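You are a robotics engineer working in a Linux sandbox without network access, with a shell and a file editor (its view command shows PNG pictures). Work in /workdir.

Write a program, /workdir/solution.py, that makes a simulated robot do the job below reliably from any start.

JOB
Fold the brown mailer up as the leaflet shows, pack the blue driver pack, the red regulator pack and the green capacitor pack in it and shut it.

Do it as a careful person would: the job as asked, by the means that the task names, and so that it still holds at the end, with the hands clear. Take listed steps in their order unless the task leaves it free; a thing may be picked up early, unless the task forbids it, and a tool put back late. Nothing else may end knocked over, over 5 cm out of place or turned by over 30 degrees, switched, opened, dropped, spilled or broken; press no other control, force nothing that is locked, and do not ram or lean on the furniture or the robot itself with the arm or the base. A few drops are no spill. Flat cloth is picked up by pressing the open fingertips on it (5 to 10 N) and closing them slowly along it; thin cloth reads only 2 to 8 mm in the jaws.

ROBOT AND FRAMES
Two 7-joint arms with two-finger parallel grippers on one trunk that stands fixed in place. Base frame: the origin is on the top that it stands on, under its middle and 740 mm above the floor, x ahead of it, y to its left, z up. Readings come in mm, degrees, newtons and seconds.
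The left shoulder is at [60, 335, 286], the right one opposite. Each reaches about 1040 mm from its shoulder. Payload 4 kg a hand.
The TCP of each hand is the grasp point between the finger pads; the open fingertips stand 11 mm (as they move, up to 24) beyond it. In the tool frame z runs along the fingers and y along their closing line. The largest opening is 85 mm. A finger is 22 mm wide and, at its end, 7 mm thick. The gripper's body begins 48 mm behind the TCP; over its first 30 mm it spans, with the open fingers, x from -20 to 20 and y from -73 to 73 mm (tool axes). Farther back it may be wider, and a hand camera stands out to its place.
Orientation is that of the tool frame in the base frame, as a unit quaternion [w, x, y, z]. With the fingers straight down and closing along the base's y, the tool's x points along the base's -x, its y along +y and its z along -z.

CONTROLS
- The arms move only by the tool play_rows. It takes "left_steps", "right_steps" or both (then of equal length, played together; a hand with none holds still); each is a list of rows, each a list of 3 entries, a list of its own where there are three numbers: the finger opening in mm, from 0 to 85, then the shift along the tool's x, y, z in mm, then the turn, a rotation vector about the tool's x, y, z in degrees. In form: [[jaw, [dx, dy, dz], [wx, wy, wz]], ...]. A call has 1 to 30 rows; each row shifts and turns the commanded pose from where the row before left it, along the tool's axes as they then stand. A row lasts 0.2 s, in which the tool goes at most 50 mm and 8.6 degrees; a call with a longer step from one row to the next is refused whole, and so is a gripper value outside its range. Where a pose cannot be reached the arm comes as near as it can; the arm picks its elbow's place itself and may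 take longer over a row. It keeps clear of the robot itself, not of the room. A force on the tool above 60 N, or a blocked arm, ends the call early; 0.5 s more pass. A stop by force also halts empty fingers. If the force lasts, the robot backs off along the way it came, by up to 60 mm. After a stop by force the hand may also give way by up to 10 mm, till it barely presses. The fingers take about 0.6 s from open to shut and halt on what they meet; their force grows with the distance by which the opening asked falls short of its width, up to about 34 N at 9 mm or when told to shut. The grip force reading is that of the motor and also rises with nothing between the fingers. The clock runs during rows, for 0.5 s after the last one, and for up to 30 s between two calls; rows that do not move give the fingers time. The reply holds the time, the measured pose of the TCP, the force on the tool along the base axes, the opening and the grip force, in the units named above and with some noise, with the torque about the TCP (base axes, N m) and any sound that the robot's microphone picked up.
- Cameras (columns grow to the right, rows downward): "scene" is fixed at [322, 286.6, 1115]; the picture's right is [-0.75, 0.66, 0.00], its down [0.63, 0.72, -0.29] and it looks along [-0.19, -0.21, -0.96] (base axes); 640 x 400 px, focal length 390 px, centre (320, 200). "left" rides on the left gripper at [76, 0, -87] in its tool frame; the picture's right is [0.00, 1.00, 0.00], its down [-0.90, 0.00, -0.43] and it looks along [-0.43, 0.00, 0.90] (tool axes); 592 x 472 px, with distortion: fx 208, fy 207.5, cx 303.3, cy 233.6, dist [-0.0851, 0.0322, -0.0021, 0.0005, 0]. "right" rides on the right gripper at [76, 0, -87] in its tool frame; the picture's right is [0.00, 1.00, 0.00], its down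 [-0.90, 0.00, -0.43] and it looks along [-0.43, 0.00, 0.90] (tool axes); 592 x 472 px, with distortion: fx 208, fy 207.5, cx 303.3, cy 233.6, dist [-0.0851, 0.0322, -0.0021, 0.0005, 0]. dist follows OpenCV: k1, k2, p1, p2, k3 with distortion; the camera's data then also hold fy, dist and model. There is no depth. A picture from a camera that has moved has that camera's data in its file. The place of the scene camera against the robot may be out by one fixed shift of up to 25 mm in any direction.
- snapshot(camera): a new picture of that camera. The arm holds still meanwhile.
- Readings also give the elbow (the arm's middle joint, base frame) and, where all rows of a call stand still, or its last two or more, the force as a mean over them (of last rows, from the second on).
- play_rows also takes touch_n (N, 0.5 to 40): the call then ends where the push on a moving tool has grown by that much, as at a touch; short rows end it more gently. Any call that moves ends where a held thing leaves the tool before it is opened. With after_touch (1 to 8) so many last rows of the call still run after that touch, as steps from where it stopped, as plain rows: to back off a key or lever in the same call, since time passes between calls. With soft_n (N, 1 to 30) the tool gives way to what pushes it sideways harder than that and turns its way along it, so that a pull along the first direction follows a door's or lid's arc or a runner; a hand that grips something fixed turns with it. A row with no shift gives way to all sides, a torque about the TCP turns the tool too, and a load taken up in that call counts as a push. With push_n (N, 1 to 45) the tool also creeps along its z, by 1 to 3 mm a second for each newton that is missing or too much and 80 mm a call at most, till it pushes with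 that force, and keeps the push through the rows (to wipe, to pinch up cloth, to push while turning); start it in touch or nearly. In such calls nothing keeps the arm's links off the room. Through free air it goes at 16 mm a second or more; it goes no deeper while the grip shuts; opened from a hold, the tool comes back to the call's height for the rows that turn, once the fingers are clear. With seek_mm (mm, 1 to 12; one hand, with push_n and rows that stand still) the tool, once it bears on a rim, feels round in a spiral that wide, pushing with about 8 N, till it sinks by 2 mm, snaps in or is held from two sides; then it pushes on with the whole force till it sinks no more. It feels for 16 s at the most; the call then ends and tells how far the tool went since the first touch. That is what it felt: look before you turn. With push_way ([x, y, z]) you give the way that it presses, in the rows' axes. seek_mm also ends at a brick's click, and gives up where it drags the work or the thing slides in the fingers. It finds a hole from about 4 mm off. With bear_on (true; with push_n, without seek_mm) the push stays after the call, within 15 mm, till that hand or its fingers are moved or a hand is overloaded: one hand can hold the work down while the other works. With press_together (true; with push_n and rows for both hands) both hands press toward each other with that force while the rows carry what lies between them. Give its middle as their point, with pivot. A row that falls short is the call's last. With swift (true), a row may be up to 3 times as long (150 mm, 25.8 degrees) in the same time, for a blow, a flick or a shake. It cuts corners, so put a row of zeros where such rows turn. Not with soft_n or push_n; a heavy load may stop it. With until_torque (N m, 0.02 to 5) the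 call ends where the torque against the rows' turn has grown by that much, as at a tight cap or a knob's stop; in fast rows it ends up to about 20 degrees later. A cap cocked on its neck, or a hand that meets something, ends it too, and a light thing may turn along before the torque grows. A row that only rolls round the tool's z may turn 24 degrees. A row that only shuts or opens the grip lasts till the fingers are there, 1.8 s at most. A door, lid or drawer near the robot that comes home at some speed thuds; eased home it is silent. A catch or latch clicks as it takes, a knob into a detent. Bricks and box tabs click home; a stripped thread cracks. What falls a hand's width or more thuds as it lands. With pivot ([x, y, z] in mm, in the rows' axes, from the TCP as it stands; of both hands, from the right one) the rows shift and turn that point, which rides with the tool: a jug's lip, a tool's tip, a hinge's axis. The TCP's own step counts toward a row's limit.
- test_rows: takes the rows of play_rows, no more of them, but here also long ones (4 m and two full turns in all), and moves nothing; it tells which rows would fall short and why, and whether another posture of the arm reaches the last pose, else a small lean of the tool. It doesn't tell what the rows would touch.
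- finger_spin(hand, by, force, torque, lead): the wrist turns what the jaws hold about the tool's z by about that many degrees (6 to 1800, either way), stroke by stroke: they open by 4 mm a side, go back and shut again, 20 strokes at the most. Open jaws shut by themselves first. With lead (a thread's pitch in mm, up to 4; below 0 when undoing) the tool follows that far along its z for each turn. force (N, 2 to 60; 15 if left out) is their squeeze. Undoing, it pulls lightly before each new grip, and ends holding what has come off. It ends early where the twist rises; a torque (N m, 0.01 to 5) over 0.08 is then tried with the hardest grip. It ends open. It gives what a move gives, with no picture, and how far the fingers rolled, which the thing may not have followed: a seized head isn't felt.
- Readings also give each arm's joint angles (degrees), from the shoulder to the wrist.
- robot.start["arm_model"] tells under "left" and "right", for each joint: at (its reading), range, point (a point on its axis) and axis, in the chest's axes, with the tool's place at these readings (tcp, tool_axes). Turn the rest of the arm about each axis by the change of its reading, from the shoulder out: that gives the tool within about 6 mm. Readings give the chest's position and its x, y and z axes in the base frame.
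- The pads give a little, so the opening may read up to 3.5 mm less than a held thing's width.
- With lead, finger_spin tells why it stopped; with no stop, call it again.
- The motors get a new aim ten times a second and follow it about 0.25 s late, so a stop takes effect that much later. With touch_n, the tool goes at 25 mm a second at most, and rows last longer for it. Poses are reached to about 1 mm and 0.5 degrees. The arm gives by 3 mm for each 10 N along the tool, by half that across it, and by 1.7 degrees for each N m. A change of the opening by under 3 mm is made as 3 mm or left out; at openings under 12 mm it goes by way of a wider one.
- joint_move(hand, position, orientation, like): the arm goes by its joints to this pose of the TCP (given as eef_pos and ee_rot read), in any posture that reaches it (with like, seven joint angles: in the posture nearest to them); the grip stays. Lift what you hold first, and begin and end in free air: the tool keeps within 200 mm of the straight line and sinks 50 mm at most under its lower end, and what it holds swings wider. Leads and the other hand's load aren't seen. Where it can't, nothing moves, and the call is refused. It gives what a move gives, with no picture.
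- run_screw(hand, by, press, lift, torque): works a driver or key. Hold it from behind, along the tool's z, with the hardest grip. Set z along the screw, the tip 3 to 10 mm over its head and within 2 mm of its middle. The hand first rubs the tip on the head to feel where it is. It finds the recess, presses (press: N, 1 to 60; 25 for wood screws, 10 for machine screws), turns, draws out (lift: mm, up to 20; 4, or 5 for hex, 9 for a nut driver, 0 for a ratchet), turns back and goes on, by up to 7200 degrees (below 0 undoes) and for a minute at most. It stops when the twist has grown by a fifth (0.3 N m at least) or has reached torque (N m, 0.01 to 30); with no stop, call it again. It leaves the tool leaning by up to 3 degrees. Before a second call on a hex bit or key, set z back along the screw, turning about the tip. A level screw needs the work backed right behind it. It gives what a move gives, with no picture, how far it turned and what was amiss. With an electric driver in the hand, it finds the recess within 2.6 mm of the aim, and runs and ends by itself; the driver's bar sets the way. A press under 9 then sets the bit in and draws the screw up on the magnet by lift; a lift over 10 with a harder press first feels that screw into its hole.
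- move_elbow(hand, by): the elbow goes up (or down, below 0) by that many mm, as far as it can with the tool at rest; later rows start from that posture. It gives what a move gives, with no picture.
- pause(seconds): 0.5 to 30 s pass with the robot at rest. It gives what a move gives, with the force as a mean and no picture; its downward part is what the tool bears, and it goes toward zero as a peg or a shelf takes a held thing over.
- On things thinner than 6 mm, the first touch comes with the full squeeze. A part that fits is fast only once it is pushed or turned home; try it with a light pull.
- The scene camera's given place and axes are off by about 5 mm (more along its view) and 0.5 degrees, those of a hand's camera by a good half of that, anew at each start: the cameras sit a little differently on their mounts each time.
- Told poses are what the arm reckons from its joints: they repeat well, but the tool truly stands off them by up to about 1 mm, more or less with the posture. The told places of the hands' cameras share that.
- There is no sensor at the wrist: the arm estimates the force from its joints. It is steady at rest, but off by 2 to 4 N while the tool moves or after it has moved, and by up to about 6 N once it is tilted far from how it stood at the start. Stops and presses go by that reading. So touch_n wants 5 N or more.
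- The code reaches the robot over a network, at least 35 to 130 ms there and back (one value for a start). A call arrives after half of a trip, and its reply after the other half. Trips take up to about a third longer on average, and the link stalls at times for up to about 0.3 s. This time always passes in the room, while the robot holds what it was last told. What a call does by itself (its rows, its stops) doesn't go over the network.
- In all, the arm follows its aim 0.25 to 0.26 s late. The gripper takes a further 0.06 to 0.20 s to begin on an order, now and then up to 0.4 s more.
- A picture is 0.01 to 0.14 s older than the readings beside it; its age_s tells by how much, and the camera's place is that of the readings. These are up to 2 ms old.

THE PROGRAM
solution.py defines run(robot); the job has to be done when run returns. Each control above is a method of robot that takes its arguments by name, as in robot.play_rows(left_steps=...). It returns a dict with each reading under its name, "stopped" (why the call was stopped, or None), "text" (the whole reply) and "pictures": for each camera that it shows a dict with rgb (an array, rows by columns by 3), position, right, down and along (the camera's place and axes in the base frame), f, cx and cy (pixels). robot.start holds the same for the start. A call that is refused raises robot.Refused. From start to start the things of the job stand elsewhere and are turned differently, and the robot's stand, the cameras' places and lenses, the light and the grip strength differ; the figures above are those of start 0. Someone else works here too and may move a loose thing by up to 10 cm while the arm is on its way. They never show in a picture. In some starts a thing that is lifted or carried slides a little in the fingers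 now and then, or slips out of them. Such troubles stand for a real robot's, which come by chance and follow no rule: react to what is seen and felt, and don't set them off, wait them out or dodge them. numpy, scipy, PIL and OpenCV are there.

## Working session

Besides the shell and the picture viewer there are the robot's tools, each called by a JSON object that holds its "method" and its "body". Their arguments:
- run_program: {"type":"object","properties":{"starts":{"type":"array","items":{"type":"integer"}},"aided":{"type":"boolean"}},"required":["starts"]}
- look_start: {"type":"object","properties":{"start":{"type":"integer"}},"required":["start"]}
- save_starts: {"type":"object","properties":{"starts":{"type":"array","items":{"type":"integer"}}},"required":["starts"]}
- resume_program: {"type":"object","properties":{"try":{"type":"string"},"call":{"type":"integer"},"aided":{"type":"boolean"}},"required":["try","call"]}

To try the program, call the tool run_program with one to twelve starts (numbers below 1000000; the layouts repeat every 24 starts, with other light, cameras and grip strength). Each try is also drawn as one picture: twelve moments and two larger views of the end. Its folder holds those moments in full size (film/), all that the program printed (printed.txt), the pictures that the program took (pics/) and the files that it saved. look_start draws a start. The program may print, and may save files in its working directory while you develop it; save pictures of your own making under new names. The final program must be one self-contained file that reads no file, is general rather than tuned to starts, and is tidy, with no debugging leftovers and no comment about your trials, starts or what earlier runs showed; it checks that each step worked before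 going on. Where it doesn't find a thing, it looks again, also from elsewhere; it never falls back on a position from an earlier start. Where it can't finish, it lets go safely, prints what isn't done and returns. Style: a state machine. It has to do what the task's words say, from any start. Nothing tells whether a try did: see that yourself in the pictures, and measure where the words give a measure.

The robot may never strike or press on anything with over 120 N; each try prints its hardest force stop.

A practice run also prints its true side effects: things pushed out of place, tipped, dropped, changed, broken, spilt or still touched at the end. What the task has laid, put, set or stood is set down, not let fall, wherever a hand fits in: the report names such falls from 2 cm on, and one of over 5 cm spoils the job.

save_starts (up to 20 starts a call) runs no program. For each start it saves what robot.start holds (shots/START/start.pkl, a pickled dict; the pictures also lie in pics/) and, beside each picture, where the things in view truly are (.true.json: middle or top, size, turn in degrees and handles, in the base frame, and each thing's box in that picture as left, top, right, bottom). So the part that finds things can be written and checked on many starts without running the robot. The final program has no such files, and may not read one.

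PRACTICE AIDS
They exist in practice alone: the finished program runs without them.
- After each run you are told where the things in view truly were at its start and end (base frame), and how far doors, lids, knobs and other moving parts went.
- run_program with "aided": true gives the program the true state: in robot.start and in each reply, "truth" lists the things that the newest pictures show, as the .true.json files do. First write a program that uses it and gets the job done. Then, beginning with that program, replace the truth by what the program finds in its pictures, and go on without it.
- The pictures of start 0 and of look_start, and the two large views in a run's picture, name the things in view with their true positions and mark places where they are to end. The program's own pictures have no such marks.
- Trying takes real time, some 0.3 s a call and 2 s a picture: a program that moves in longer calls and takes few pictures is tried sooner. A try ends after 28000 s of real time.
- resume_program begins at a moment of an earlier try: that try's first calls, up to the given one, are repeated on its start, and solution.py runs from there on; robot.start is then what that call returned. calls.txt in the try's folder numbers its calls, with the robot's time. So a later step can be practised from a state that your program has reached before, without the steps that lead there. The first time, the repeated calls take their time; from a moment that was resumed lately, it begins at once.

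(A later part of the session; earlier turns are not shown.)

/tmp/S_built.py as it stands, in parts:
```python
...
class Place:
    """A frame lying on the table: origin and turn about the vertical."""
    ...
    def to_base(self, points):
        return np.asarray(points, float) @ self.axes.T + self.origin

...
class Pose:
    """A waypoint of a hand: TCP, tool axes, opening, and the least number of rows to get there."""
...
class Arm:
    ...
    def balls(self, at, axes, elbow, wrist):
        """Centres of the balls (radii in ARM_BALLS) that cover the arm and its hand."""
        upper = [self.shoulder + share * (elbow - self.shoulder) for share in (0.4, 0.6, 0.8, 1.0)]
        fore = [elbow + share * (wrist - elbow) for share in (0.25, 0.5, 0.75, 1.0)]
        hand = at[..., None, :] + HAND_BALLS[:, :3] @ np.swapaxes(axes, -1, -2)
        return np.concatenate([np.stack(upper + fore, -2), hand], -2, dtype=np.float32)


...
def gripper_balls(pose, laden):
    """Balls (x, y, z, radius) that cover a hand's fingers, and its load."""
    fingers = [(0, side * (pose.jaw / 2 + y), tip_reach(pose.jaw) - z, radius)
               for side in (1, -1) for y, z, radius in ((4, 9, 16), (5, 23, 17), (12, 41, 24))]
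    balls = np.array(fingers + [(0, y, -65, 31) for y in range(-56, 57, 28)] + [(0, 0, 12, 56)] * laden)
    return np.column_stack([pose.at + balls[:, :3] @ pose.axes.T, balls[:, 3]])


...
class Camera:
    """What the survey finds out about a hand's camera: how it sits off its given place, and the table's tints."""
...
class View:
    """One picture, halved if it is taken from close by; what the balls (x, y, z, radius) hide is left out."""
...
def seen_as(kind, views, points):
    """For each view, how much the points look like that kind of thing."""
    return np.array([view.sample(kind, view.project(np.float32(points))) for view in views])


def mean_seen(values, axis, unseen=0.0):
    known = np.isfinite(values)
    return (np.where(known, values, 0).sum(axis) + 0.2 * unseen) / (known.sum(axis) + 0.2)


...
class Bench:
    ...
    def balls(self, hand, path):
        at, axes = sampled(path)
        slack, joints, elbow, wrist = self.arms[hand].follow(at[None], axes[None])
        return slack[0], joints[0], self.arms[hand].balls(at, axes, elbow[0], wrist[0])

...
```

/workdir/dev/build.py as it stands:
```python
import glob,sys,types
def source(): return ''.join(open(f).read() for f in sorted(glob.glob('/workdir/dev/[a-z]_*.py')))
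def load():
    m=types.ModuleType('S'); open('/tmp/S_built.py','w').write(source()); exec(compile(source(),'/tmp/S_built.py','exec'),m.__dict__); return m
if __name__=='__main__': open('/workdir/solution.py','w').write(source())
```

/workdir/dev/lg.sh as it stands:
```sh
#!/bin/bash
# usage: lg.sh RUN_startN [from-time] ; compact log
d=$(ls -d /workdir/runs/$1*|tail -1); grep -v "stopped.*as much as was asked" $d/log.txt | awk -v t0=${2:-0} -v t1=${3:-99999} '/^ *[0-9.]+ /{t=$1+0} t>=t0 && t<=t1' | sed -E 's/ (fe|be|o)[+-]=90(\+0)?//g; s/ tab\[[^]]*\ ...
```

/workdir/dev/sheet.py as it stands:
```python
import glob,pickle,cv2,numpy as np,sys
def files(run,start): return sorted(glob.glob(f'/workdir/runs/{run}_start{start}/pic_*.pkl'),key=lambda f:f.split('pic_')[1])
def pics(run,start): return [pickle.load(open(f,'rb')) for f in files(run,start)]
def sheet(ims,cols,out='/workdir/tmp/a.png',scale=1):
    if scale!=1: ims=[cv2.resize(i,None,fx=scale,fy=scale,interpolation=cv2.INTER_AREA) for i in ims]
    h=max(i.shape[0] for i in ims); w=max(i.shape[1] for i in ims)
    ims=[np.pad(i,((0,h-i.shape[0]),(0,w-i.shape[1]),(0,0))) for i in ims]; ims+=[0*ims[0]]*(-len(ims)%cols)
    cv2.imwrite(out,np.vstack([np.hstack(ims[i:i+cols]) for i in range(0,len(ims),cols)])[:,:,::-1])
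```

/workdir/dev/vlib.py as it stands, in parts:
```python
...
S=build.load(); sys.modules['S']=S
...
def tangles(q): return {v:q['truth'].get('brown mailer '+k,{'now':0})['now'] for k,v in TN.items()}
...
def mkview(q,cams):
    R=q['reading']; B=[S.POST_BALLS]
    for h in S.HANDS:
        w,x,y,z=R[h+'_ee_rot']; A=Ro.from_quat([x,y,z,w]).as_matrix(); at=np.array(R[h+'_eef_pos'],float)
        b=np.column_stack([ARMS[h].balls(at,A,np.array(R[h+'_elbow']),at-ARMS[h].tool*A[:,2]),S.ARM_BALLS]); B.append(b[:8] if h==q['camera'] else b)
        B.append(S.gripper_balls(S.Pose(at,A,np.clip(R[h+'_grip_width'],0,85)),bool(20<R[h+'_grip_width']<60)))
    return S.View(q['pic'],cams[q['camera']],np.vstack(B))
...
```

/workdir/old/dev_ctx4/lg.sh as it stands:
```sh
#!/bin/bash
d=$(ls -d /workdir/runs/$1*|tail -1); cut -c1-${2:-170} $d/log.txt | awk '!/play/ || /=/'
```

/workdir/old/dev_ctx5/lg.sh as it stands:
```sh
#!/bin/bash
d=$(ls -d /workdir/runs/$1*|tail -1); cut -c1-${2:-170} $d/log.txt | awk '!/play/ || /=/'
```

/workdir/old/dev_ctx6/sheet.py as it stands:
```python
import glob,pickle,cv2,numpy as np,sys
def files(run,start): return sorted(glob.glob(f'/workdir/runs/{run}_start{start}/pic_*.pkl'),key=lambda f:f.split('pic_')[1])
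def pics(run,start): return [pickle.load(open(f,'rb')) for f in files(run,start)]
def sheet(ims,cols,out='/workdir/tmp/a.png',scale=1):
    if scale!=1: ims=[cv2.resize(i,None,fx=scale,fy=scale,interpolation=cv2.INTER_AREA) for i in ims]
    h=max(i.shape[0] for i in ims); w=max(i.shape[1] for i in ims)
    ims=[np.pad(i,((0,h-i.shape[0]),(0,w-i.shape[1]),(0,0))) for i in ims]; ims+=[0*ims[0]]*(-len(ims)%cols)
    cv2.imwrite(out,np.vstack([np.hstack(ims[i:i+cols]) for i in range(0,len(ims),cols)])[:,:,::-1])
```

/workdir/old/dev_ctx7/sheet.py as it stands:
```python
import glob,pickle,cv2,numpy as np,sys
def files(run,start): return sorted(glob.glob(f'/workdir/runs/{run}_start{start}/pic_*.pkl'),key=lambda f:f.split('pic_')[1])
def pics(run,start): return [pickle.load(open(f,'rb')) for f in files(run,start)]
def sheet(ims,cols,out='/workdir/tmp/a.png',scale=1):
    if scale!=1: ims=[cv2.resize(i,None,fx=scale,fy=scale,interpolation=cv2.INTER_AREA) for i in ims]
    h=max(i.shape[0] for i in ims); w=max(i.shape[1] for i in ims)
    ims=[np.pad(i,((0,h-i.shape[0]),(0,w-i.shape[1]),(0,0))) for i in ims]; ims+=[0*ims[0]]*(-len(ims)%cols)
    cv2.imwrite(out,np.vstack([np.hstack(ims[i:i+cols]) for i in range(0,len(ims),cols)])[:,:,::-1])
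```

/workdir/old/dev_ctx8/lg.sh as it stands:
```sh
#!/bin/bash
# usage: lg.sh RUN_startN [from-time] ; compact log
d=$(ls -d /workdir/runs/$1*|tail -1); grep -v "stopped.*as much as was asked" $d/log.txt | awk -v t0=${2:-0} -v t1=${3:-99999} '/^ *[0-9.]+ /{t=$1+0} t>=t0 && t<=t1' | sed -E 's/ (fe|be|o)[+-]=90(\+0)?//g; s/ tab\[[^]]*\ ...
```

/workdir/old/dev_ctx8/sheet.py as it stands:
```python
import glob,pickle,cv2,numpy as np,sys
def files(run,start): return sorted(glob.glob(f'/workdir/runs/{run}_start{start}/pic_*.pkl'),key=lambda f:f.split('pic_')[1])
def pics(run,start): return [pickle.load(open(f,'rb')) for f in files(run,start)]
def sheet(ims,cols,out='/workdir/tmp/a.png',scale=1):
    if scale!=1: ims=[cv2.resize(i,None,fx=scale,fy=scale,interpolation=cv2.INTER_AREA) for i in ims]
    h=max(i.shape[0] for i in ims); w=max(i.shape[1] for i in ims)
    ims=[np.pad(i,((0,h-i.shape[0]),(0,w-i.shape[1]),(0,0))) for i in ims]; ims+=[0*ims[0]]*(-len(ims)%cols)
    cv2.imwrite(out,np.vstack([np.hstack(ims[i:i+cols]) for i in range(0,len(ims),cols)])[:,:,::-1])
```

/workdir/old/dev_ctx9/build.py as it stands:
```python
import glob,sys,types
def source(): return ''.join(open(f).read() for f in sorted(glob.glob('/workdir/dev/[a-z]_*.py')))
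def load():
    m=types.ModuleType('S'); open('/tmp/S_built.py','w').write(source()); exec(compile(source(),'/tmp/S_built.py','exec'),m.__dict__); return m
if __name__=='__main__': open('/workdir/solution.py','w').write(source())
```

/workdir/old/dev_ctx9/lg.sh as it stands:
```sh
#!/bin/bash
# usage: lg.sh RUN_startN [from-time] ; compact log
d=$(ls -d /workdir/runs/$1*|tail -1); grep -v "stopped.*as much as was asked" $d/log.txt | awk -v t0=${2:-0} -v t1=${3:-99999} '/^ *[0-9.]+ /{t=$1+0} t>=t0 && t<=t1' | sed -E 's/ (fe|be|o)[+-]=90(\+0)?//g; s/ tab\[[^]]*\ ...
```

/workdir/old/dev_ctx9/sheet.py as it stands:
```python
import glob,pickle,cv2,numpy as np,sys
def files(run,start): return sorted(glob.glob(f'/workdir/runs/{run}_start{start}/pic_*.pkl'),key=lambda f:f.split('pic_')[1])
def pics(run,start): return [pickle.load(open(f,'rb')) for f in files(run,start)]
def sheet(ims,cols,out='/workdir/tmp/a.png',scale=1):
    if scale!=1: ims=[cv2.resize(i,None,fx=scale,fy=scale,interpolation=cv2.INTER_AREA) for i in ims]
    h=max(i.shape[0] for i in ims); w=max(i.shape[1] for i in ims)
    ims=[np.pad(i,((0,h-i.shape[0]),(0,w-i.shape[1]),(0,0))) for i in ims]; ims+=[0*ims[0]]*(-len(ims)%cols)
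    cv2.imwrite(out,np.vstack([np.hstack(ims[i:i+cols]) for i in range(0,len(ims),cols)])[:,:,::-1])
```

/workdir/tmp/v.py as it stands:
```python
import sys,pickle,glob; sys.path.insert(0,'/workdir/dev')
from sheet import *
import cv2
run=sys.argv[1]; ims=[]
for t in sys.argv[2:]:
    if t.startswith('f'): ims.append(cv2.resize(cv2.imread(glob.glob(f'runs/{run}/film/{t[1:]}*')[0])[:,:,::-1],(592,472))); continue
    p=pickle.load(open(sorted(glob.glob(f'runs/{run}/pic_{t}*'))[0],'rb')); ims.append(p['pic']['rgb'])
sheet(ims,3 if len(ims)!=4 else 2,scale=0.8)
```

View /workdir/tmp/a.png

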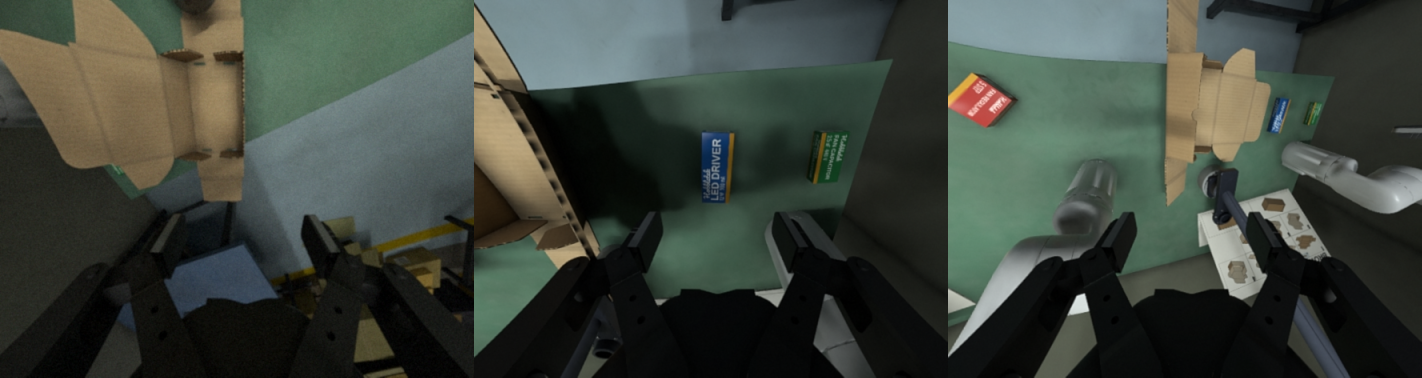

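```bash
cd /workdir; W=200 dev/lg.sh 055_start145 600 | grep -v "heard" ; echo; W=200 dev/lg.sh 055_start148 600; 
```

```text
616.7 == ears  |310,-102,2 y115 t0| F=88 B=89 L=-17 T=1 t-=90 i-=89 fe+=89 be+=86 
   plan 1s: ('way 0 by left', [(['right'], '(309.1, -303.1, 452.3)')], [])
   confirm 629 (-0.9 -1.1 -0.2) > (+2.7 -0.3 -0.1) 
   inspect 4 views 5s (-0.7 -1.2 +0.4) sup0.90/652 F=89-1 B=89+0 fe+=89+1 be+=86-1 o+=49-1 t+=55+2 i+=52-0
710.6 == ears  |311,-300,2 y92 t0| F=89 B=89 L=-17 T=1 t-=90 i-=89 fe+=89 be+=86 o+=49 t+=55 i+=52
   plan 0s: ('way 0 by left', [], [])
   confirm 717 (-0.7 -1.2 +0.4) > (+2.2 -1.6 +0.3) 
   inspect 2 views 2s (+2.8 -0.2 +0.3) sup0.95/375 F=89+1 B=89-2 L=-17+3 t+=80+10 i+=99-9
784.7 == ears  |311,-300,2 y92 t0| F=89 B=89 L=-17 T=1 t-=90 i-=89 t+=80 i+=99
   plan 0s: ('way 2 by right', [], [])
   pick 802 red right tilt 33 skew 0 (-49.0 -60.7 -0.4) > (-49.4 -60.0 -0.8) w0.0
!! Trouble with packing: the fingers do not have the red pack
802.2 == recover R[-268 333 32] F[4 2 -1] g0 |311,-300,2 y92 t0| 
   inspect 2 views 0s (+2.3 -0.5 +0.4) sup0.95/354 t+=80+10 i+=99-9 red(-49.4 -60.0 -0.8)
821.1 == packs  |311,-300,2 y92 t0| F=89 B=89 L=-17 T=1 t-=90 i-=89 t+=80 i+=99
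   pick 832 red right tilt 55 skew -38 (-12.1 -12.6 +15.5) > (-11.7 -12.6 +15.6) w53.7
!! Trouble with packing: the fingers do not have the red pack
832.1 == recover R[-207 289 30] F[1 5 3] g54 |311,-300,2 y92 t0| 
   inspect 2 views 0s (+2.7 -0.2 +0.3) sup0.96/379 t+=80+10 i+=99-9 red(-11.7 -12.6 +15.6)
851.8 == packs  |311,-300,2 y92 t0| F=89 B=89 L=-17 T=1 t-=90 i-=89 t+=80 i+=99
   pick 868 red right tilt 45 skew -38 (-13.5 -9.9 +20.1) > (-13.0 -9.3 +20.2) w53.7
!! Trouble with packing: the fingers do not have the red pack
867.8 == recover R[-189 274 33] F[0 4 8] g54 |311,-300,2 y92 t0| 
   inspect 2 views 0s (+2.9 -0.2 +0.3) sup0.96/375 t+=80+10 i+=99-9 red(-14.0 -9.3 +23.2) blue(-1.0 -4.9 +0.9)
890.1 == packs  |311,-300,2 y92 t0| F=89 B=89 L=-17 T=1 t-=90 i-=89 t+=80 i+=99
   plan 1s: ('way 0 by right', [], [])
   pick 908 red right tilt 33 skew 0 (+0.8 -1.7 +0.4) > (-0.5 -1.3 +0.3) w45.9
   inspect 2 views 0s (+1.8 -0.7 +0.6) sup0.96/360 t+=80+10 i+=99-9 red(-231.5 -154.3 +21.3)
   packed red True [-32.  10.  14.] y90 t 0
937.4 == packs  |313,-303,2 y91 t0| F=89 B=89 L=-17 T=1 t-=90 i-=89 t+=80 i+=99
   plan 0s: ('way 2 by right', [], [])
   pick 954 green right tilt -20 skew 0 (-2.2 -1.5 -1.8) > (+0.5 -0.3 +0.4) w35.7
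   inspect 2 views 0s (+1.9 -0.7 +0.5) sup0.94/374 t+=80+10 i+=99-9 green(-62.5 +494.7 +76.4)
   packed green True [28. 11. 14.] y-91 t 0
983.0 == packs  |313,-303,2 y91 t0| F=89 B=89 L=-17 T=1 t-=90 i-=89 t+=80 i+=99
   plan 1s: ('way 0 by left', [(['right'], '(314.9, -203.7, 451.5)')], [])
   confirm 988 (+1.9 -0.7 +0.5) > (+2.5 -0.7 +0.4) 
   pick 1014 blue left tilt 20 skew 0 (-1.3 -3.2 +2.6) > (-0.8 -1.6 +1.1) w40.1
   inspect 2 views 0s (+1.7 -0.2 -0.3) sup0.96/418 t+=80+10 i+=99-9 blue(-87.8 +675.4 -27.9)
   packed blue True [ 1. -6. 36.] y-1 t 0
1047.5 == packs  |317,-204,2 y92 t0| F=89 B=89 L=-17 T=1 t-=90 i-=89 t+=80 i+=99
   plan 2s: ('way 15 by right', [(['left'], '(358.7, -104.2, 466.7)')], [])
   inspect 2 views 1s (+1.0 -0.9 -0.3) sup0.98/340 T=66+1 t+=80+10 i+=99-9
1115.1 == flap  |358,-103,2 y107 t0| F=89 B=90 L=-17 T=66 t-=90 i-=89 t+=80 i+=99
   plan 1s: ('way 9 by right', [(['left'], '(379.0, -103.9, 474.2)')], [])
   inspect 2 views 1s (+0.8 -0.7 +0.4) sup0.97/340 w-=90+2 t+=81+9 i+=99-9
1164.4 == wings  |380,-102,2 y114 t0| F=89 B=90 L=-18 T=66 t-=90 i-=89 w-=90 t+=81 i+=99
   plan 2s: ('way 4 by right', [(['left'], '(220.8, -142.7, 519.4)')], [])
   test [ 50.  52.   1.  21.  -0. 107.  17.] left hand would fall short: row 2, 3, 4, 7 (row 2: joint 6 at its end (1 is at the shoulder); short by 15.0 mm and 2.0 degrees; another posture of the arm 
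   test [ 49.  52.   1.  21.  -0. 107.  17.] left hand would fall short: row 2, 3, 4, 7 (row 2: joint 6 at its end (1 is at the shoulder); short by 13.0 mm and 2.0 degrees; another posture of the arm 
   test [-130.  -52. -166.   21.  -11.  108.   21.] left hand would fall short: row 2, 3, 4, 7 (row 2: joint 3, 6 at its end (1 is at the shoulder); short by 13.0 mm and 2.0 degrees; another posture o
!! Trouble with the lid wings: the joints of the left arm do not allow the move
1183.5 == recover  |380,-102,2 y114 t0| 
   inspect 2 views 0s (+0.9 -0.8 +0.3) sup0.98/326 t+=81+9 i+=99-9
1194.2 == wings  |380,-102,2 y114 t0| F=89 B=90 L=-18 T=66 t-=90 i-=89 w-=90 t+=81 i+=99
   plan 2s: ('way 9 by left', [(['right'], '(360.9, -302.8, 429.3)')], [])
   inspect 2 views 1s (-0.4 -0.3 -0.3) sup0.99/303 L=-18-3 t+=81+9 i+=98-8 w+=91+2
1267.0 == wings  |364,-302,2 y70 t0| F=89 B=90 L=-18 T=66 t-=90 i-=89 w-=89 t+=81 i+=98 w+=91
   plan 2s: ('way 1 by right', [(['right'], '(363.6, -302.3, 504.7)')], [])
1325.2    tuck False L[110 -7 82] F[3 0 19] g68 R[-0 -39 108] F[2 -3 4] g39 |365,-301,2 y145 t0| L=66 T=118
!! Trouble with shutting the lid: the flap did not go in behind the front wall
1325.2 == recover L[110 -7 82] F[3 0 19] g68 R[-0 -39 108] F[2 -3 4] g39 |365,-301,2 y145 t0| 
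   stopped 1334: stopped in row 7 (left hand): the held thing left the tool
   inspect 2 views 1s (+0.1 +0.3 +0.0) sup0.98/282 L=35+0 T=69+1 t+=81+9 i+=98-8 w+=90-5
1346.6 == lid  |365,-301,2 y145 t0| F=89 B=91 L=35 T=69 t-=90 i-=90 w-=89 t+=81 i+=98 w+=90
   plan 0s: ('way 1 by right', [], [])
1371.4    tuck False L[112 -8 81] F[3 -0 20] g68 R[-2 -36 110] F[1 -3 4] g40 |366,-302,2 y145 t0| L=65 T=120
!! Trouble with shutting the lid: the flap did not go in behind the front wall
1371.4 == recover L[112 -8 81] F[3 -0 20] g68 R[-2 -36 110] F[1 -3 4] g40 |366,-302,2 y145 t0| 
   stopped 1380: stopped in row 7 (left hand): the held thing left the tool
   inspect 2 views 1s (-0.5 +0.3 -0.0) sup0.97/283 L=37-0 T=71+1 t+=81+9 i+=98-8 w+=90-6
1392.5 == lid  |366,-302,2 y145 t0| F=90 B=91 L=37 T=71 t-=90 i-=90 w-=89 t+=81 i+=98 w+=90
   plan 0s: ('way 1 by right', [], [])
1417.3    tuck False L[111 -6 81] F[2 -1 18] g68 R[-2 -37 110] F[2 -5 4] g40 |366,-303,2 y145 t0| L=65 T=119
!! Trouble with shutting the lid: the flap did not go in behind the front wall
too many troubles
1417.3 == end recover  |366,-303,2 y145 t0| F=90 B=91 L=65 T=119 t-=90 i-=90 w-=89 t+=81 i+=98 w+=90
mem 508 MB cpu 55

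661.6 == ears  |407,54,2 y103 t0| F=89 B=90 L=-14 T=1 t-=89 i-=90 t+=87 i+=92 
   plan 0s: ('way 1 by right', [], [])
   pick 682 red right tilt 0 skew 0 (+1.0 +1.9 +0.3) > (+0.3 +0.5 +0.2) w46.0
   inspect 2 views 0s (+0.5 +0.2 +0.2) sup0.96/318  red(-406.7 -617.5 -71.8)
   packed red True [-33.   8.  14.] y-90 t 0
707.1 == packs  |408,51,2 y102 t0| F=89 B=90 L=-14 T=1 t-=89 i-=90 t+=87 i+=92 
   plan 0s: ('way 1 by left', [], [])
   pick 723 green left tilt 0 skew 0 (+0.2 +1.3 -0.4) > (+1.1 +0.1 +0.0) w35.6
   >>728 left hand out of reach, approached as far as the arm can: row 11 (row 11: joint 6, 7 at its end (1 is at the shoulder); short by 8.0 mm and 2.0 degrees)
!! Trouble with packing: the left arm fell short
728.1 == recover L[380 -16 131] F[1 1 1] g36 |408,51,2 y102 t0| 
   inspect 2 views 0s (+0.8 -0.3 +0.3) sup0.94/332 
Traceback (most recent call last):
  File "/workdir/dev/run.py", line 117, in drive
    try: state=job.advance(state)
               ~~~~~~~~~~~^^^^^^^
  File "/tmp/S_built.py", line 1904, in advance
    return getattr(self, state)()
           ~~~~~~~~~~~~~~~~~~~~^^
  File "/tmp/S_built.py", line 1914, in recover
    self.find_pack(self.fetching[1].name)
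    ~~~~~~~~~~~~~~^^^^^^^^^^^^^^^^^^^^^^^
  File "/tmp/S_built.py", line 1648, in find_pack
    if not (self.see_pack(name, self.look_at(self.loose[name].origin, 60), 200)
            ~~~~~~~~~~~~~^^^^^^^^^^^^^^^^^^^^^^^^^^^^^^^^^^^^^^^^^^^^^^^^^^^^^^
  File "/tmp/S_built.py", line 1628, in see_pack
    figure = fitted(pack_figure(name, known), views, {}, reaches=(4, 3, 2), place_doubt=2.0)
  File "/tmp/S_built.py", line 690, in fitted
    miss, trust = misses(values), np.concatenate([e.strength * e.worth ** 2 for e in edges])
                  ~~~~~~^^^^^^^^
  File "/tmp/S_built.py", line 682, in misses
    return np.concatenate([e.misses(moved) for e in edges])
           ~~~~~~~~~~~~~~^^^^^^^^^^^^^^^^^^^^^^^^^^^^^^^^^^
ValueError: need at least one array to concatenate

751.1 == end recover  |408,51,2 y102 t0| F=89 B=90 L=-14 T=1 t-=89 i-=90 t+=87 i+=92 
mem 576 MB cpu 27
```

```bash
cd /workdir; W=200 dev/lg.sh 055_start145 500 790 | grep -v inspect; dev/py tmp/v.py 055_start145 0798 0799 0800 0797 1325 1371 2>&1 | tail -1; ls runs/055_start145/pic_07[89]* runs/055_start145/pic_08[0-3]*
```

```text
529.7 == ears  |353,-156,2 y102 t0| F=88 B=61 L=-17 T=1 be-=86 i-=1 fe+=89 be+=85 i+=1
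   plan 1s: ('way 0 by right', [(['right'], '(312.9, -96.7, 476.7)')], [])
   stopped 588: stopped in row 4 (right hand): the held thing left the tool
   >>596 heard: click, click
616.7 == ears  |310,-102,2 y115 t0| F=88 B=89 L=-17 T=1 t-=90 i-=89 fe+=89 be+=86 
   plan 1s: ('way 0 by left', [(['right'], '(309.1, -303.1, 452.3)')], [])
   confirm 629 (-0.9 -1.1 -0.2) > (+2.7 -0.3 -0.1) 
710.6 == ears  |311,-300,2 y92 t0| F=89 B=89 L=-17 T=1 t-=90 i-=89 fe+=89 be+=86 o+=49 t+=55 i+=52
   plan 0s: ('way 0 by left', [], [])
   confirm 717 (-0.7 -1.2 +0.4) > (+2.2 -1.6 +0.3) 
   >>760 heard: click, click
784.7 == ears  |311,-300,2 y92 t0| F=89 B=89 L=-17 T=1 t-=90 i-=89 t+=80 i+=99
   plan 0s: ('way 2 by right', [], [])
   pick 802 red right tilt 33 skew 0 (-49.0 -60.7 -0.4) > (-49.4 -60.0 -0.8) w0.0
!! Trouble with packing: the fingers do not have the red pack
IndexError: list index out of range
runs/055_start145/pic_0782.9_left.pkl
runs/055_start145/pic_0784.7_right.pkl
runs/055_start145/pic_0798.6_right.pkl
runs/055_start145/pic_0809.8_left.pkl
runs/055_start145/pic_0811.8_right.pkl
runs/055_start145/pic_0821.1_right.pkl
runs/055_start145/pic_0828.5_right.pkl
```

```bash
cd /workdir; ls runs/055_start145/pic_13[2-7]* runs/055_start145/pic_06[2-5]*; dev/py tmp/v.py 055_start145 0798.6 0821.1 0828.5 1325 1371 0629
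```

```text
runs/055_start145/pic_0628.6_right.pkl
runs/055_start145/pic_0642.6_left.pkl
runs/055_start145/pic_1325.2_right.pkl
runs/055_start145/pic_1344.7_left.pkl
runs/055_start145/pic_1346.6_right.pkl
runs/055_start145/pic_1349.8_left.pkl
runs/055_start145/pic_1361.5_right.pkl
runs/055_start145/pic_1371.4_right.pklTraceback (most recent call last):
  File "/workdir/tmp/v.py", line 7, in <module>
    p=pickle.load(open(sorted(glob.glob(f'runs/{run}/pic_{t}*'))[0],'rb')); ims.append(p['pic']['rgb'])
                       ~~~~~~~~~~~~~~~~~~~~~~~~~~~~~~~~~~~~~~~~~^^^
IndexError: list index out of range
```

View /workdir/tmp/a.png

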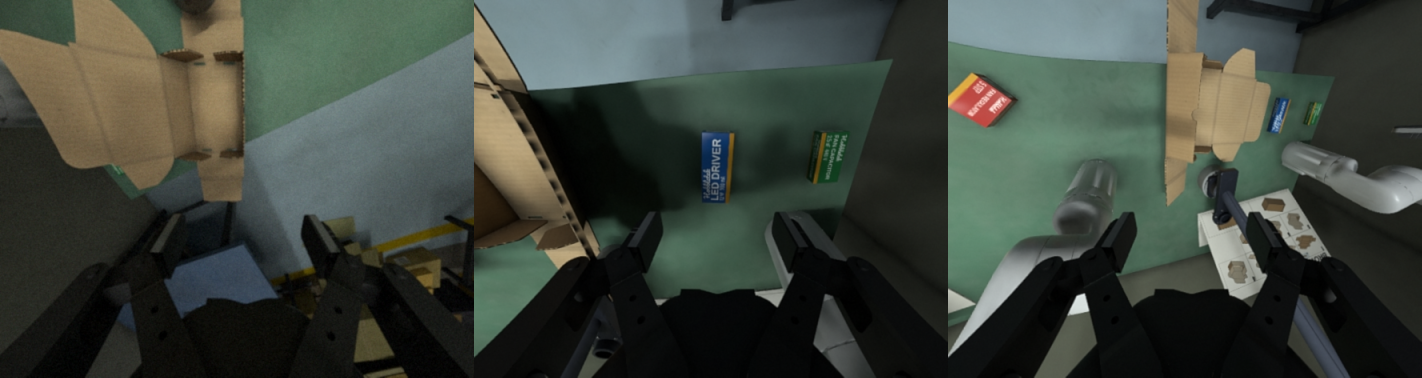

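```bash
cd /workdir; cat dev/vlib.py
```

```text
# offline helpers for the vision (dev only)
import os,sys; os.environ['OMP_NUM_THREADS']=os.environ['OPENBLAS_NUM_THREADS']='1'
from sheet import *
import build,time
from scipy.spatial.transform import Rotation as Ro
cv2.setNumThreads(1)
S=build.load(); sys.modules['S']=S
np.set_printoptions(precision=1,suppress=True,linewidth=200)
PN={'red':'red regulator pack','green':'green capacitor pack','blue':'blue driver pack'}
TN={'front wall':'front','back wall':'back','lid':'lid','tuck flap':'flap'}
for w,s in(('left',-1),('right',1)):
    for a,b in(('front ear','front ear'),('back ear','back ear'),('outer wall','outer'),('wall top','top'),('inner wall','inner'),('lid wing','wing')): TN[w+' '+a]=(b,s)
def short(k): return {'front':'F','back':'B','lid':'L','flap':'T'}[k] if isinstance(k,str) else ''.join(w[0] for w in k[0].split())+'+-'[k[1]<0]
def tplace(q,n='brown mailer'): t=q['truth'][PN.get(n,n)]; return S.Place(*t['centre'][:2],t['yaw'])
def tangles(q): return {v:q['truth'].get('brown mailer '+k,{'now':0})['now'] for k,v in TN.items()}
ST=pickle.load(open('/workdir/shots/0/start.pkl','rb')); ARMS={h:S.Arm(h,ST) for h in S.HANDS}
def mkview(q,cams):
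    R=q['reading']; B=[S.POST_BALLS]
    for h in S.HANDS:
        w,x,y,z=R[h+'_ee_rot']; A=Ro.from_quat([x,y,z,w]).as_matrix(); at=np.array(R[h+'_eef_pos'],float)
        b=np.column_stack([ARMS[h].balls(at,A,np.array(R[h+'_elbow']),at-ARMS[h].tool*A[:,2]),S.ARM_BALLS]); B.append(b[:8] if h==q['camera'] else b)
        B.append(S.gripper_balls(S.Pose(at,A,np.clip(R[h+'_grip_width'],0,85)),bool(20<R[h+'_grip_width']<60)))
    return S.View(q['pic'],cams[q['camera']],np.vstack(B))
def diff(p,t,sym=360): return np.array([p.x-t.x,p.y-t.y,(p.yaw-t.yaw+sym/2)%sym-sym/2])
def draw(fig,v,scale=3,half=110,reach=2):
    e=S.Edges(fig,v,reach); im=v.images['rgb'].copy(); im[~v.clear]*=0.5; im=cv2.resize(np.uint8(im),None,fx=scale,fy=scale,interpolation=cv2.INTER_CUBIC)
    for p,s,o in zip(v.project(fig.points[e.index]+e.rim),e.strength,e.outline):
        cv2.circle(im,tuple(np.int32((p+.5)*scale)),1,((0,255,0) if o else (0,255,255)) if s>0.3 else ((255,0,0) if o else (255,0,255)),-1)
    u,w=np.int32(np.clip(v.project(fig.points).mean(0),half,(592-half,472-half))*scale); h=half*scale
    return im[w-h:w+h,u-h:u+h]
import glob
def bench(run,t):
    fs=glob.glob('/workdir/runs/%s/state_*.pkl'%run); f=min(fs,key=lambda f:abs(float(f.split('_')[-1][:-4])-t))
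    d=pickle.load(open(f,'rb'))[0]; j=S.Job.__new__(S.Job); j.__dict__.update(d)
    if 'room' not in d: j.room=pickle.load(open('/workdir/runs/%s/room.pkl'%run,'rb'))
    return j
```

```bash
cd /workdir; dev/py tmp/v.py 055_start145 0798.6 0821.1 0828.5 1325 1371 0642
```

```text
(no output)
```

View /workdir/tmp/a.png

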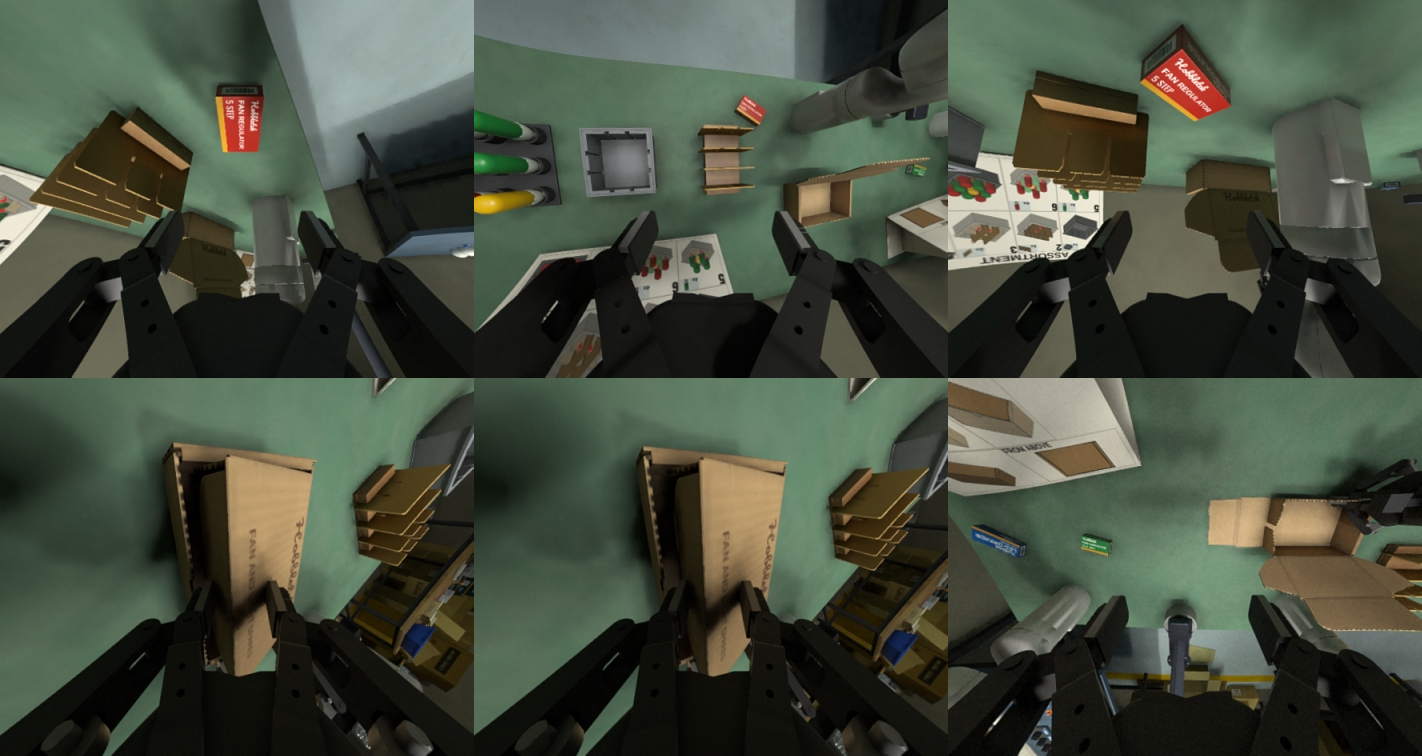

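```bash
cd /workdir; cat > tmp/t1.py <<'EOF'
from vlib import *
from itertools import product
for f in sorted(glob.glob('/workdir/runs/05[1-5]_*/pic_*.pkl')):
    if os.path.getsize(f)==0: continue
    q=pickle.load(open(f,'rb'))
    if q['pic']['position'][2]>260 or not q.get('belief'): continue
    A=tangles(q)
    if A['lid']<45: continue
    cams={}
    for h,(m,t) in q['cams'].items(): c=S.Camera(); c.mount,c.table=m,t; cams[h]=c
    R=dict(q['reading']); v=mkview({**q,'reading':R},cams)
    B=[S.POST_BALLS]
    for h in S.HANDS:
        w,x,y,z=R[h+'_ee_rot']; M=Ro.from_quat([x,y,z,w]).as_matrix(); at=np.array(R[h+'_eef_pos'],float)
        b=np.column_stack([ARMS[h].balls(at,M,np.array(R[h+'_elbow']),at-ARMS[h].tool*M[:,2]),S.ARM_BALLS]); B.append(b[:8] if h==q['camera'] else b)
        B.append(S.gripper_balls(S.Pose(at,M,np.clip(R[h+'_grip_width'],0,85)),False))
    v=S.View(q['pic'],cams[q['camera']],np.vstack(B))
    P=S.Place(*q['belief'][0]); out=[]
    for y in (-66,-70,-75,-80,-86):
        s=S.seen_as('card',[v],P.to_base(list(product(range(-60,61,5),[y],[68])))); out.append('%.2f/%d'%(S.mean_seen(s,None),np.isfinite(s).sum()))
    print(f.split('/')[-2],q['t'],'L%.0f T%.0f'%(A['lid'],A['flap']),'w%.0f'%R[q['camera']+'_grip_width'],*out)
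EOF
dev/py tmp/t1.py
```

```text
051_start126 862.9 L52 T80 w70 0.71/5 0.15/1 0.00/0 0.00/0 0.00/0
051_start126 862.9 L52 T81 w74 0.98/12 0.98/11 0.64/12 0.00/12 0.00/13
051_start126 866.6 L64 T49 w70 0.34/5 0.36/1 0.00/0 0.00/0 0.00/0
051_start126 866.6 L64 T49 w87 0.99/24 0.99/23 0.99/22 0.99/17 0.99/16
053_start126 860.0 L63 T112 w45 0.00/12 0.00/13 0.00/13 0.00/12 0.00/12
053_start126 872.8 L61 T118 w44 0.00/13 0.00/13 0.00/13 0.00/14 0.00/13
053_start126 885.3 L67 T107 w45 0.33/12 0.00/12 0.00/12 0.00/12 0.00/13
053_start126 898.0 L63 T106 w45 0.18/12 0.00/13 0.00/13 0.00/13 0.00/14
053_start126 910.7 L66 T118 w45 0.00/13 0.00/12 0.00/12 0.00/13 0.00/13
053_start126 930.5 L91 T88 w44 0.00/14 0.00/15 0.00/15 0.00/15 0.00/17
055_start145 1325.2 L66 T118 w39 0.75/12 0.00/8 0.00/12 0.00/12 0.00/13
055_start145 1371.4 L65 T120 w40 0.12/6 0.00/9 0.00/13 0.00/14 0.00/13
055_start145 1417.3 L65 T119 w40 0.15/6 0.00/9 0.00/12 0.00/13 0.00/14
055_start147 842.5 L63 T119 w41 0.10/14 0.00/13 0.00/13 0.00/13 0.00/13
055_start150 877.1 L63 T121 w41 0.73/13 0.00/13 0.00/13 0.00/12 0.00/13
055_start151 832.1 L65 T122 w40 0.09/12 0.00/13 0.00/13 0.00/14 0.00/13
055_start166 1308.1 L51 T120 w40 0.00/15 0.00/15 0.00/16 0.00/16 0.00/17
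055_start166 1379.9 L82 T96 w41 0.00/16 0.00/16 0.00/16 0.00/15 0.00/17
```

```bash
cd /workdir; W=220 dev/lg.sh 055_start149 400 | grep -v "heard\|confirm"; echo;  W=200 dev/lg.sh 055_start150 840
```

```text
450.2 == ears  |320,-230,2 y-61 t0| F=88 B=91 L=-18 T=1 fe-=89 be-=88 i-=1 t+=87 i+=92
   plan 2s: ('way 1 by left', [(['right'], '(358.7, 129.7, -105.7)')], [])
   >>474 right hand out of reach, approached as far as the arm can: row 26 (row 26: the arm would meet the other arm; short by 4.0 mm and 1.0 degrees)
!! Trouble with the side walls: the right arm fell short
473.6 == recover R[53 -60 36] F[-0 2 1] g3 |358,70,2 y-97 t0| F=89
   inspect 2 views 0s (-0.6 +0.7 +0.1) sup0.94/391 
491.3 == sides  |358,69,2 y-97 t0| F=89 B=91 L=-18 T=1 fe-=89 be-=87 i-=1 t+=87 i+=92
   plan 1s: ('way 2 by left', [(['right'], '(357.4, 129.7, -119.4)')], [])
   inspect 2 views 2s (-2.7 +0.7 +0.6) sup0.99/364 F=89+1 B=90-1 t-=90+0 i-=90+0
575.0 == ears  |360,129,2 y-120 t0| F=89 B=90 L=-18 T=1 t-=90 i-=90 t+=87 i+=92
   plan 0s: ('way 0 by right', [], [])
   pick 589 red right tilt 0 skew 0 (-2.4 +1.0 +0.6) > (-2.5 -1.0 +0.7) w45.9
   inspect 2 views 0s (-1.9 +0.6 +0.5) sup0.98/389  red(-210.5 -5.0 +36.7)
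   packed red True [-32.   9.  14.] y90 t 0
614.4 == packs  |360,129,2 y-120 t0| F=89 B=90 L=-18 T=1 t-=90 i-=90 t+=87 i+=92
   plan 0s: ('way 0 by right', [], [])
   pick 628 green right tilt 0 skew 0 (+0.9 -2.1 +0.2) > (-0.4 -1.0 -0.2) w35.4
   inspect 2 views 0s (-2.1 +0.8 +0.5) sup0.98/382  green(-77.4 -695.0 -39.2)
   packed green True [29. 12. 14.] y-90 t 0
656.7 == packs  |360,129,2 y-120 t0| F=89 B=90 L=-18 T=1 t-=90 i-=90 t+=87 i+=92
   plan 1s: ('way 1 by right', [], [])
   refused joint_move it found no way there; nothing moved
   refused joint_move it found no way there; nothing moved
   pick 663 blue right tilt -20 skew 0 (-0.9 -1.4 +1.7) > (-0.9 -1.4 +1.7) w85.3
!! Trouble with packing: it found no way there; nothing moved
662.7 == recover  |360,129,2 y-120 t0| 
   inspect 2 views 0s (-1.9 +0.7 +0.4) sup0.99/392 
680.1 == packs  |360,129,2 y-120 t0| F=89 B=90 L=-18 T=1 t-=90 i-=90 t+=87 i+=92
   plan 1s: ('way 0 by right', [], [])
   pick 704 blue right tilt -20 skew 0 (+47.3 -51.5 -9.4) > (+47.8 -49.6 -10.3) w0.0
!! Trouble with packing: the fingers do not have the blue pack
703.5 == recover R[726 126 32] F[0 1 2] g0 |360,129,2 y-120 t0| 
   inspect 2 views 0s (-2.4 +0.7 +0.6) sup0.98/362  blue(-24.6 -35.7 +0.2)
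731.2 == packs  |360,129,2 y-120 t0| F=89 B=90 L=-18 T=1 t-=90 i-=90 t+=87 i+=92
   pick 756 blue right tilt 55 skew -38 (+5.0 +3.2 +37.8) > (+7.9 +2.1 +37.8) w21.8
!! Trouble with packing: the fingers do not have the blue pack
756.0 == recover R[696 62 29] F[2 0 0] g22 |360,129,2 y-120 t0| 
   inspect 2 views 0s (-2.2 +0.9 +0.4) sup0.99/388  blue(+7.9 +2.1 +37.8)
   packed blue False [715.  46.  20.] y139 t 90
!! Trouble with packing: the blue pack is not to be seen
834.4 == recover  |360,129,2 y-120 t0| 
   inspect 2 views 0s (-2.6 +1.3 +0.5) sup0.98/389  blue(+7.9 +2.1 +37.8)
854.2 == packs  |360,129,2 y-120 t0| F=89 B=90 L=-18 T=1 t-=90 i-=90 t+=87 i+=92
   pick 869 blue right tilt 33 skew -38 (+2.6 -12.7 +38.0) > (-4.1 +1.7 +38.3) w21.8
!! Trouble with packing: the fingers do not have the blue pack
869.2 == recover R[713 51 33] F[1 -0 -0] g22 |360,129,2 y-120 t0| 
   inspect 2 views 0s (-2.1 +0.7 +0.4) sup0.99/388  blue(-4.3 -7.3 -5.1)
894.1 == packs  |360,129,2 y-120 t0| F=89 B=90 L=-18 T=1 t-=90 i-=90 t+=87 i+=92
   plan 0s: ('way 2 by right', [], [])
   pick 919 blue right tilt 33 skew 0 (-1.4 -1.0 +0.6) > (-1.4 -1.0 +0.6) w21.8
!! Trouble with packing: the fingers do not have the blue pack
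too many troubles
918.9 == end recover  |360,129,2 y-120 t0| F=89 B=90 L=-18 T=1 t-=90 i-=90 t+=87 i+=92
mem 486 MB cpu 33

877.1    tuck True L[104 -18 83] F[-1 -0 28] g69 R[1 -36 112] F[-0 -2 4] g41 |335,-27,2 y97 t0| L=63 T=121 w+=89
   inspect 2 views 2s (+0.7 +0.9 -0.1) sup0.99/322 L=88+2 T=92-7 t+=87+3
916.7 == lid  |334,-28,2 y97 t0| F=90 B=90 L=88 T=92 t-=89 i-=91 w-=89 t+=87 i+=93 w+=89
!! The mailer is folded, packed and shut.
916.7 == end done  |334,-28,2 y97 t0| F=90 B=90 L=88 T=92 t-=89 i-=91 w-=89 t+=87 i+=93 w+=89
mem 478 MB cpu 32
```

```bash
cd /workdir; W=220 dev/lg.sh 055_start166 850 | grep -v "heard\|confirm"
```

```text
863.5 == packs  |263,-48,2 y94 t0| F=89 B=89 L=-18 t-=84 i-=95 t+=90 i+=90 
   plan 0s: ('way 3 by right', [], [])
   pick 878 blue right tilt -33 skew 0 (+1.1 +0.1 -0.7) > (+0.6 +0.9 +0.2) w39.2
   inspect 2 views 0s (-0.6 +0.2 +0.2) sup0.97/373 t-=84+6 i-=95-5 blue(-53.4 -387.1 -23.8)
   packed blue True [ 0. -9. 36.] y-0 t 0
911.1 == packs  |263,-48,2 y94 t0| F=89 B=89 L=-18 t-=84 i-=95 t+=90 i+=90 
   plan 1s: ('way 15 by right', [(['left'], '(222.4, -107.8, 124.2)')], [])
   inspect 2 views 1s (-1.2 +1.1 -0.0) sup0.96/315 T=67-1 t-=84+6 i-=95-5
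974.5 == flap  |222,-108,2 y124 t0| F=89 B=89 L=-19 T=67 t-=84 i-=95 t+=90 i+=90 
   plan 0s: ('way 3 by right', [], [])
   inspect 2 views 1s (-1.7 +0.4 -0.3) sup0.98/319 t-=84+6 i-=95-5 w-=91+1
1027.4 == wings  |223,-107,2 y124 t0| F=89 B=90 L=-19 T=66 t-=84 i-=95 w-=91 t+=89 i+=90 
   plan 1s: ('way 3 by left', [(['right'], '(141.3, 113.4, 146.2)')], [])
   stopped 1057: stopped in row 10 (left hand): the arm was blocked
!! Trouble with the lid wings: stopped in row 10 (left hand): the arm was blocked
1057.2 == recover L[194 134 167] F[-1 -1 2] g66 R[-53 -58 75] F[-1 -0 -1] g3 |141,115,2 y146 t0| 
   stopped 1060: stopped in row 6 (left hand): the arm was blocked (forearm on something outside)
   inspect 4 views 2s (-0.5 +1.1 -0.2) sup0.97/631 t-=84+6 i-=95-5 w+=1+1
1088.2 == wings  |141,115,2 y146 t0| F=89 B=90 L=-19 T=66 t-=84 i-=95 w-=91 t+=89 i+=90 
   plan 0s: ('way 3 by left', [], [])
   stopped 1108: stopped in row 10 (left hand): the arm was blocked
!! Trouble with the lid wings: stopped in row 10 (left hand): the arm was blocked
1107.6 == recover L[208 144 187] F[-2 -1 2] g66 R[-52 -58 75] F[0 -1 -0] g3 |142,116,2 y146 t0| 
   stopped 1109: stopped in row 6 (left hand): the arm was blocked (forearm on something outside)
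   inspect 4 views 2s (-1.0 +0.6 +0.1) sup0.98/583 t-=84+6 i-=95-5 w+=1+2
1138.4 == wings  |143,116,2 y146 t0| F=89 B=90 L=-18 T=66 t-=84 i-=95 w-=91 t+=89 i+=90 
   plan 0s: ('way 3 by left', [], [])
   stopped 1158: stopped in row 10 (left hand): the arm was blocked
!! Trouble with the lid wings: stopped in row 10 (left hand): the arm was blocked
1158.2 == recover L[206 142 147] F[-1 1 2] g66 R[-53 -58 75] F[-1 -1 1] g3 |145,118,2 y146 t0| 
   stopped 1160: stopped in row 6 (left hand): the arm was blocked (forearm on something outside)
   inspect 4 views 2s (-1.2 +1.0 +0.2) sup0.98/577 t-=84+6 i-=95-5 w+=1+2
1190.1 == wings  |145,118,2 y146 t0| F=89 B=90 L=-18 T=66 t-=84 i-=95 w-=91 t+=89 i+=90 
   plan 0s: ('way 3 by left', [], [])
   inspect 2 views 1s (-0.3 +0.7 +0.2) sup0.99/261 t-=84+6 i-=95-5 w+=90-0
1250.6 == wings  |145,120,2 y146 t0| F=89 B=90 L=-18 T=66 t-=84 i-=95 w-=91 t+=89 i+=90 w+=90
   plan 1s: ('way 1 by right', [(['right'], '(184.7, 120.7, 183.7)')], [])
   test [ 68.  10.  -3.  91.   1.  79. -67.] right hand would fall short: row 11, 12 (row 11: the arm would meet the other arm; short by 22.0 mm and 14.0 degrees; another posture of the arm reaches the last pose)
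   stopped 1305: stopped in row 15 (right hand): the held thing left the tool
   >>1308 right hand out of reach, approached as far as the arm can: row 1 (row 1: the arm would meet the other arm; short by 5.0 mm and 3.0 degrees)
1308.1    tuck True L[111 -11 80] F[1 0 33] g70 R[0 -25 130] F[-4 -3 5] g40 |183,120,2 y-177 t0| B=91 L=51 T=120
   stopped 1332: stopped in row 7 (left hand): the held thing left the tool
   inspect 2 views 2s (+0.1 +0.4 +0.4) sup0.99/259 L=83+1 T=96-7 t-=84+6 i-=95-5
1349.1 == lid  |183,120,2 y-177 t0| F=89 B=90 L=83 T=96 t-=84 i-=95 w-=91 t+=89 i+=90 w+=90
   plan 0s: ('way 1 by right', [], [])
   test [ 74.  19.   0.  78.  -0.  82. -70.] right hand would fall short: row 9, 10 (row 9: the arm would meet the other arm; short by 22.0 mm and 14.0 degrees; another posture of the arm reaches the last pose)
   >>1380 right hand out of reach, approached as far as the arm can: row 16 (row 16: the arm would meet the other arm; short by 4.0 mm and 2.0 degrees)
1379.9    tuck False L[109 -10 81] F[-1 -1 33] g70 R[0 -25 128] F[-2 -0 2] g41 |184,120,2 y-177 t0|
!! Trouble with shutting the lid: the flap did not go in behind the front wall
1379.9 == recover L[109 -10 81] F[-1 -1 33] g70 R[0 -25 128] F[-2 -0 2] g41 |184,120,2 y-177 t0| 
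   stopped 1391: stopped in row 6 (left hand): the held thing left the tool
   inspect 4 views 3s (-1.8 +0.4 +0.4) sup0.99/513 L=82+1 T=96-7 t-=84+6 i-=95-5
1415.2 == lid  |184,120,2 y-177 t0| F=90 B=90 L=82 T=96 t-=84 i-=95 w-=90 t+=89 i+=90 w+=90
   plan 0s: None
!! Trouble with shutting the lid: no place was found where the arms can do this
too many troubles
1415.2 == end recover  |184,120,2 y-177 t0| F=90 B=90 L=82 T=96 t-=84 i-=95 w-=90 t+=89 i+=90 w+=90
mem 478 MB cpu 43
```

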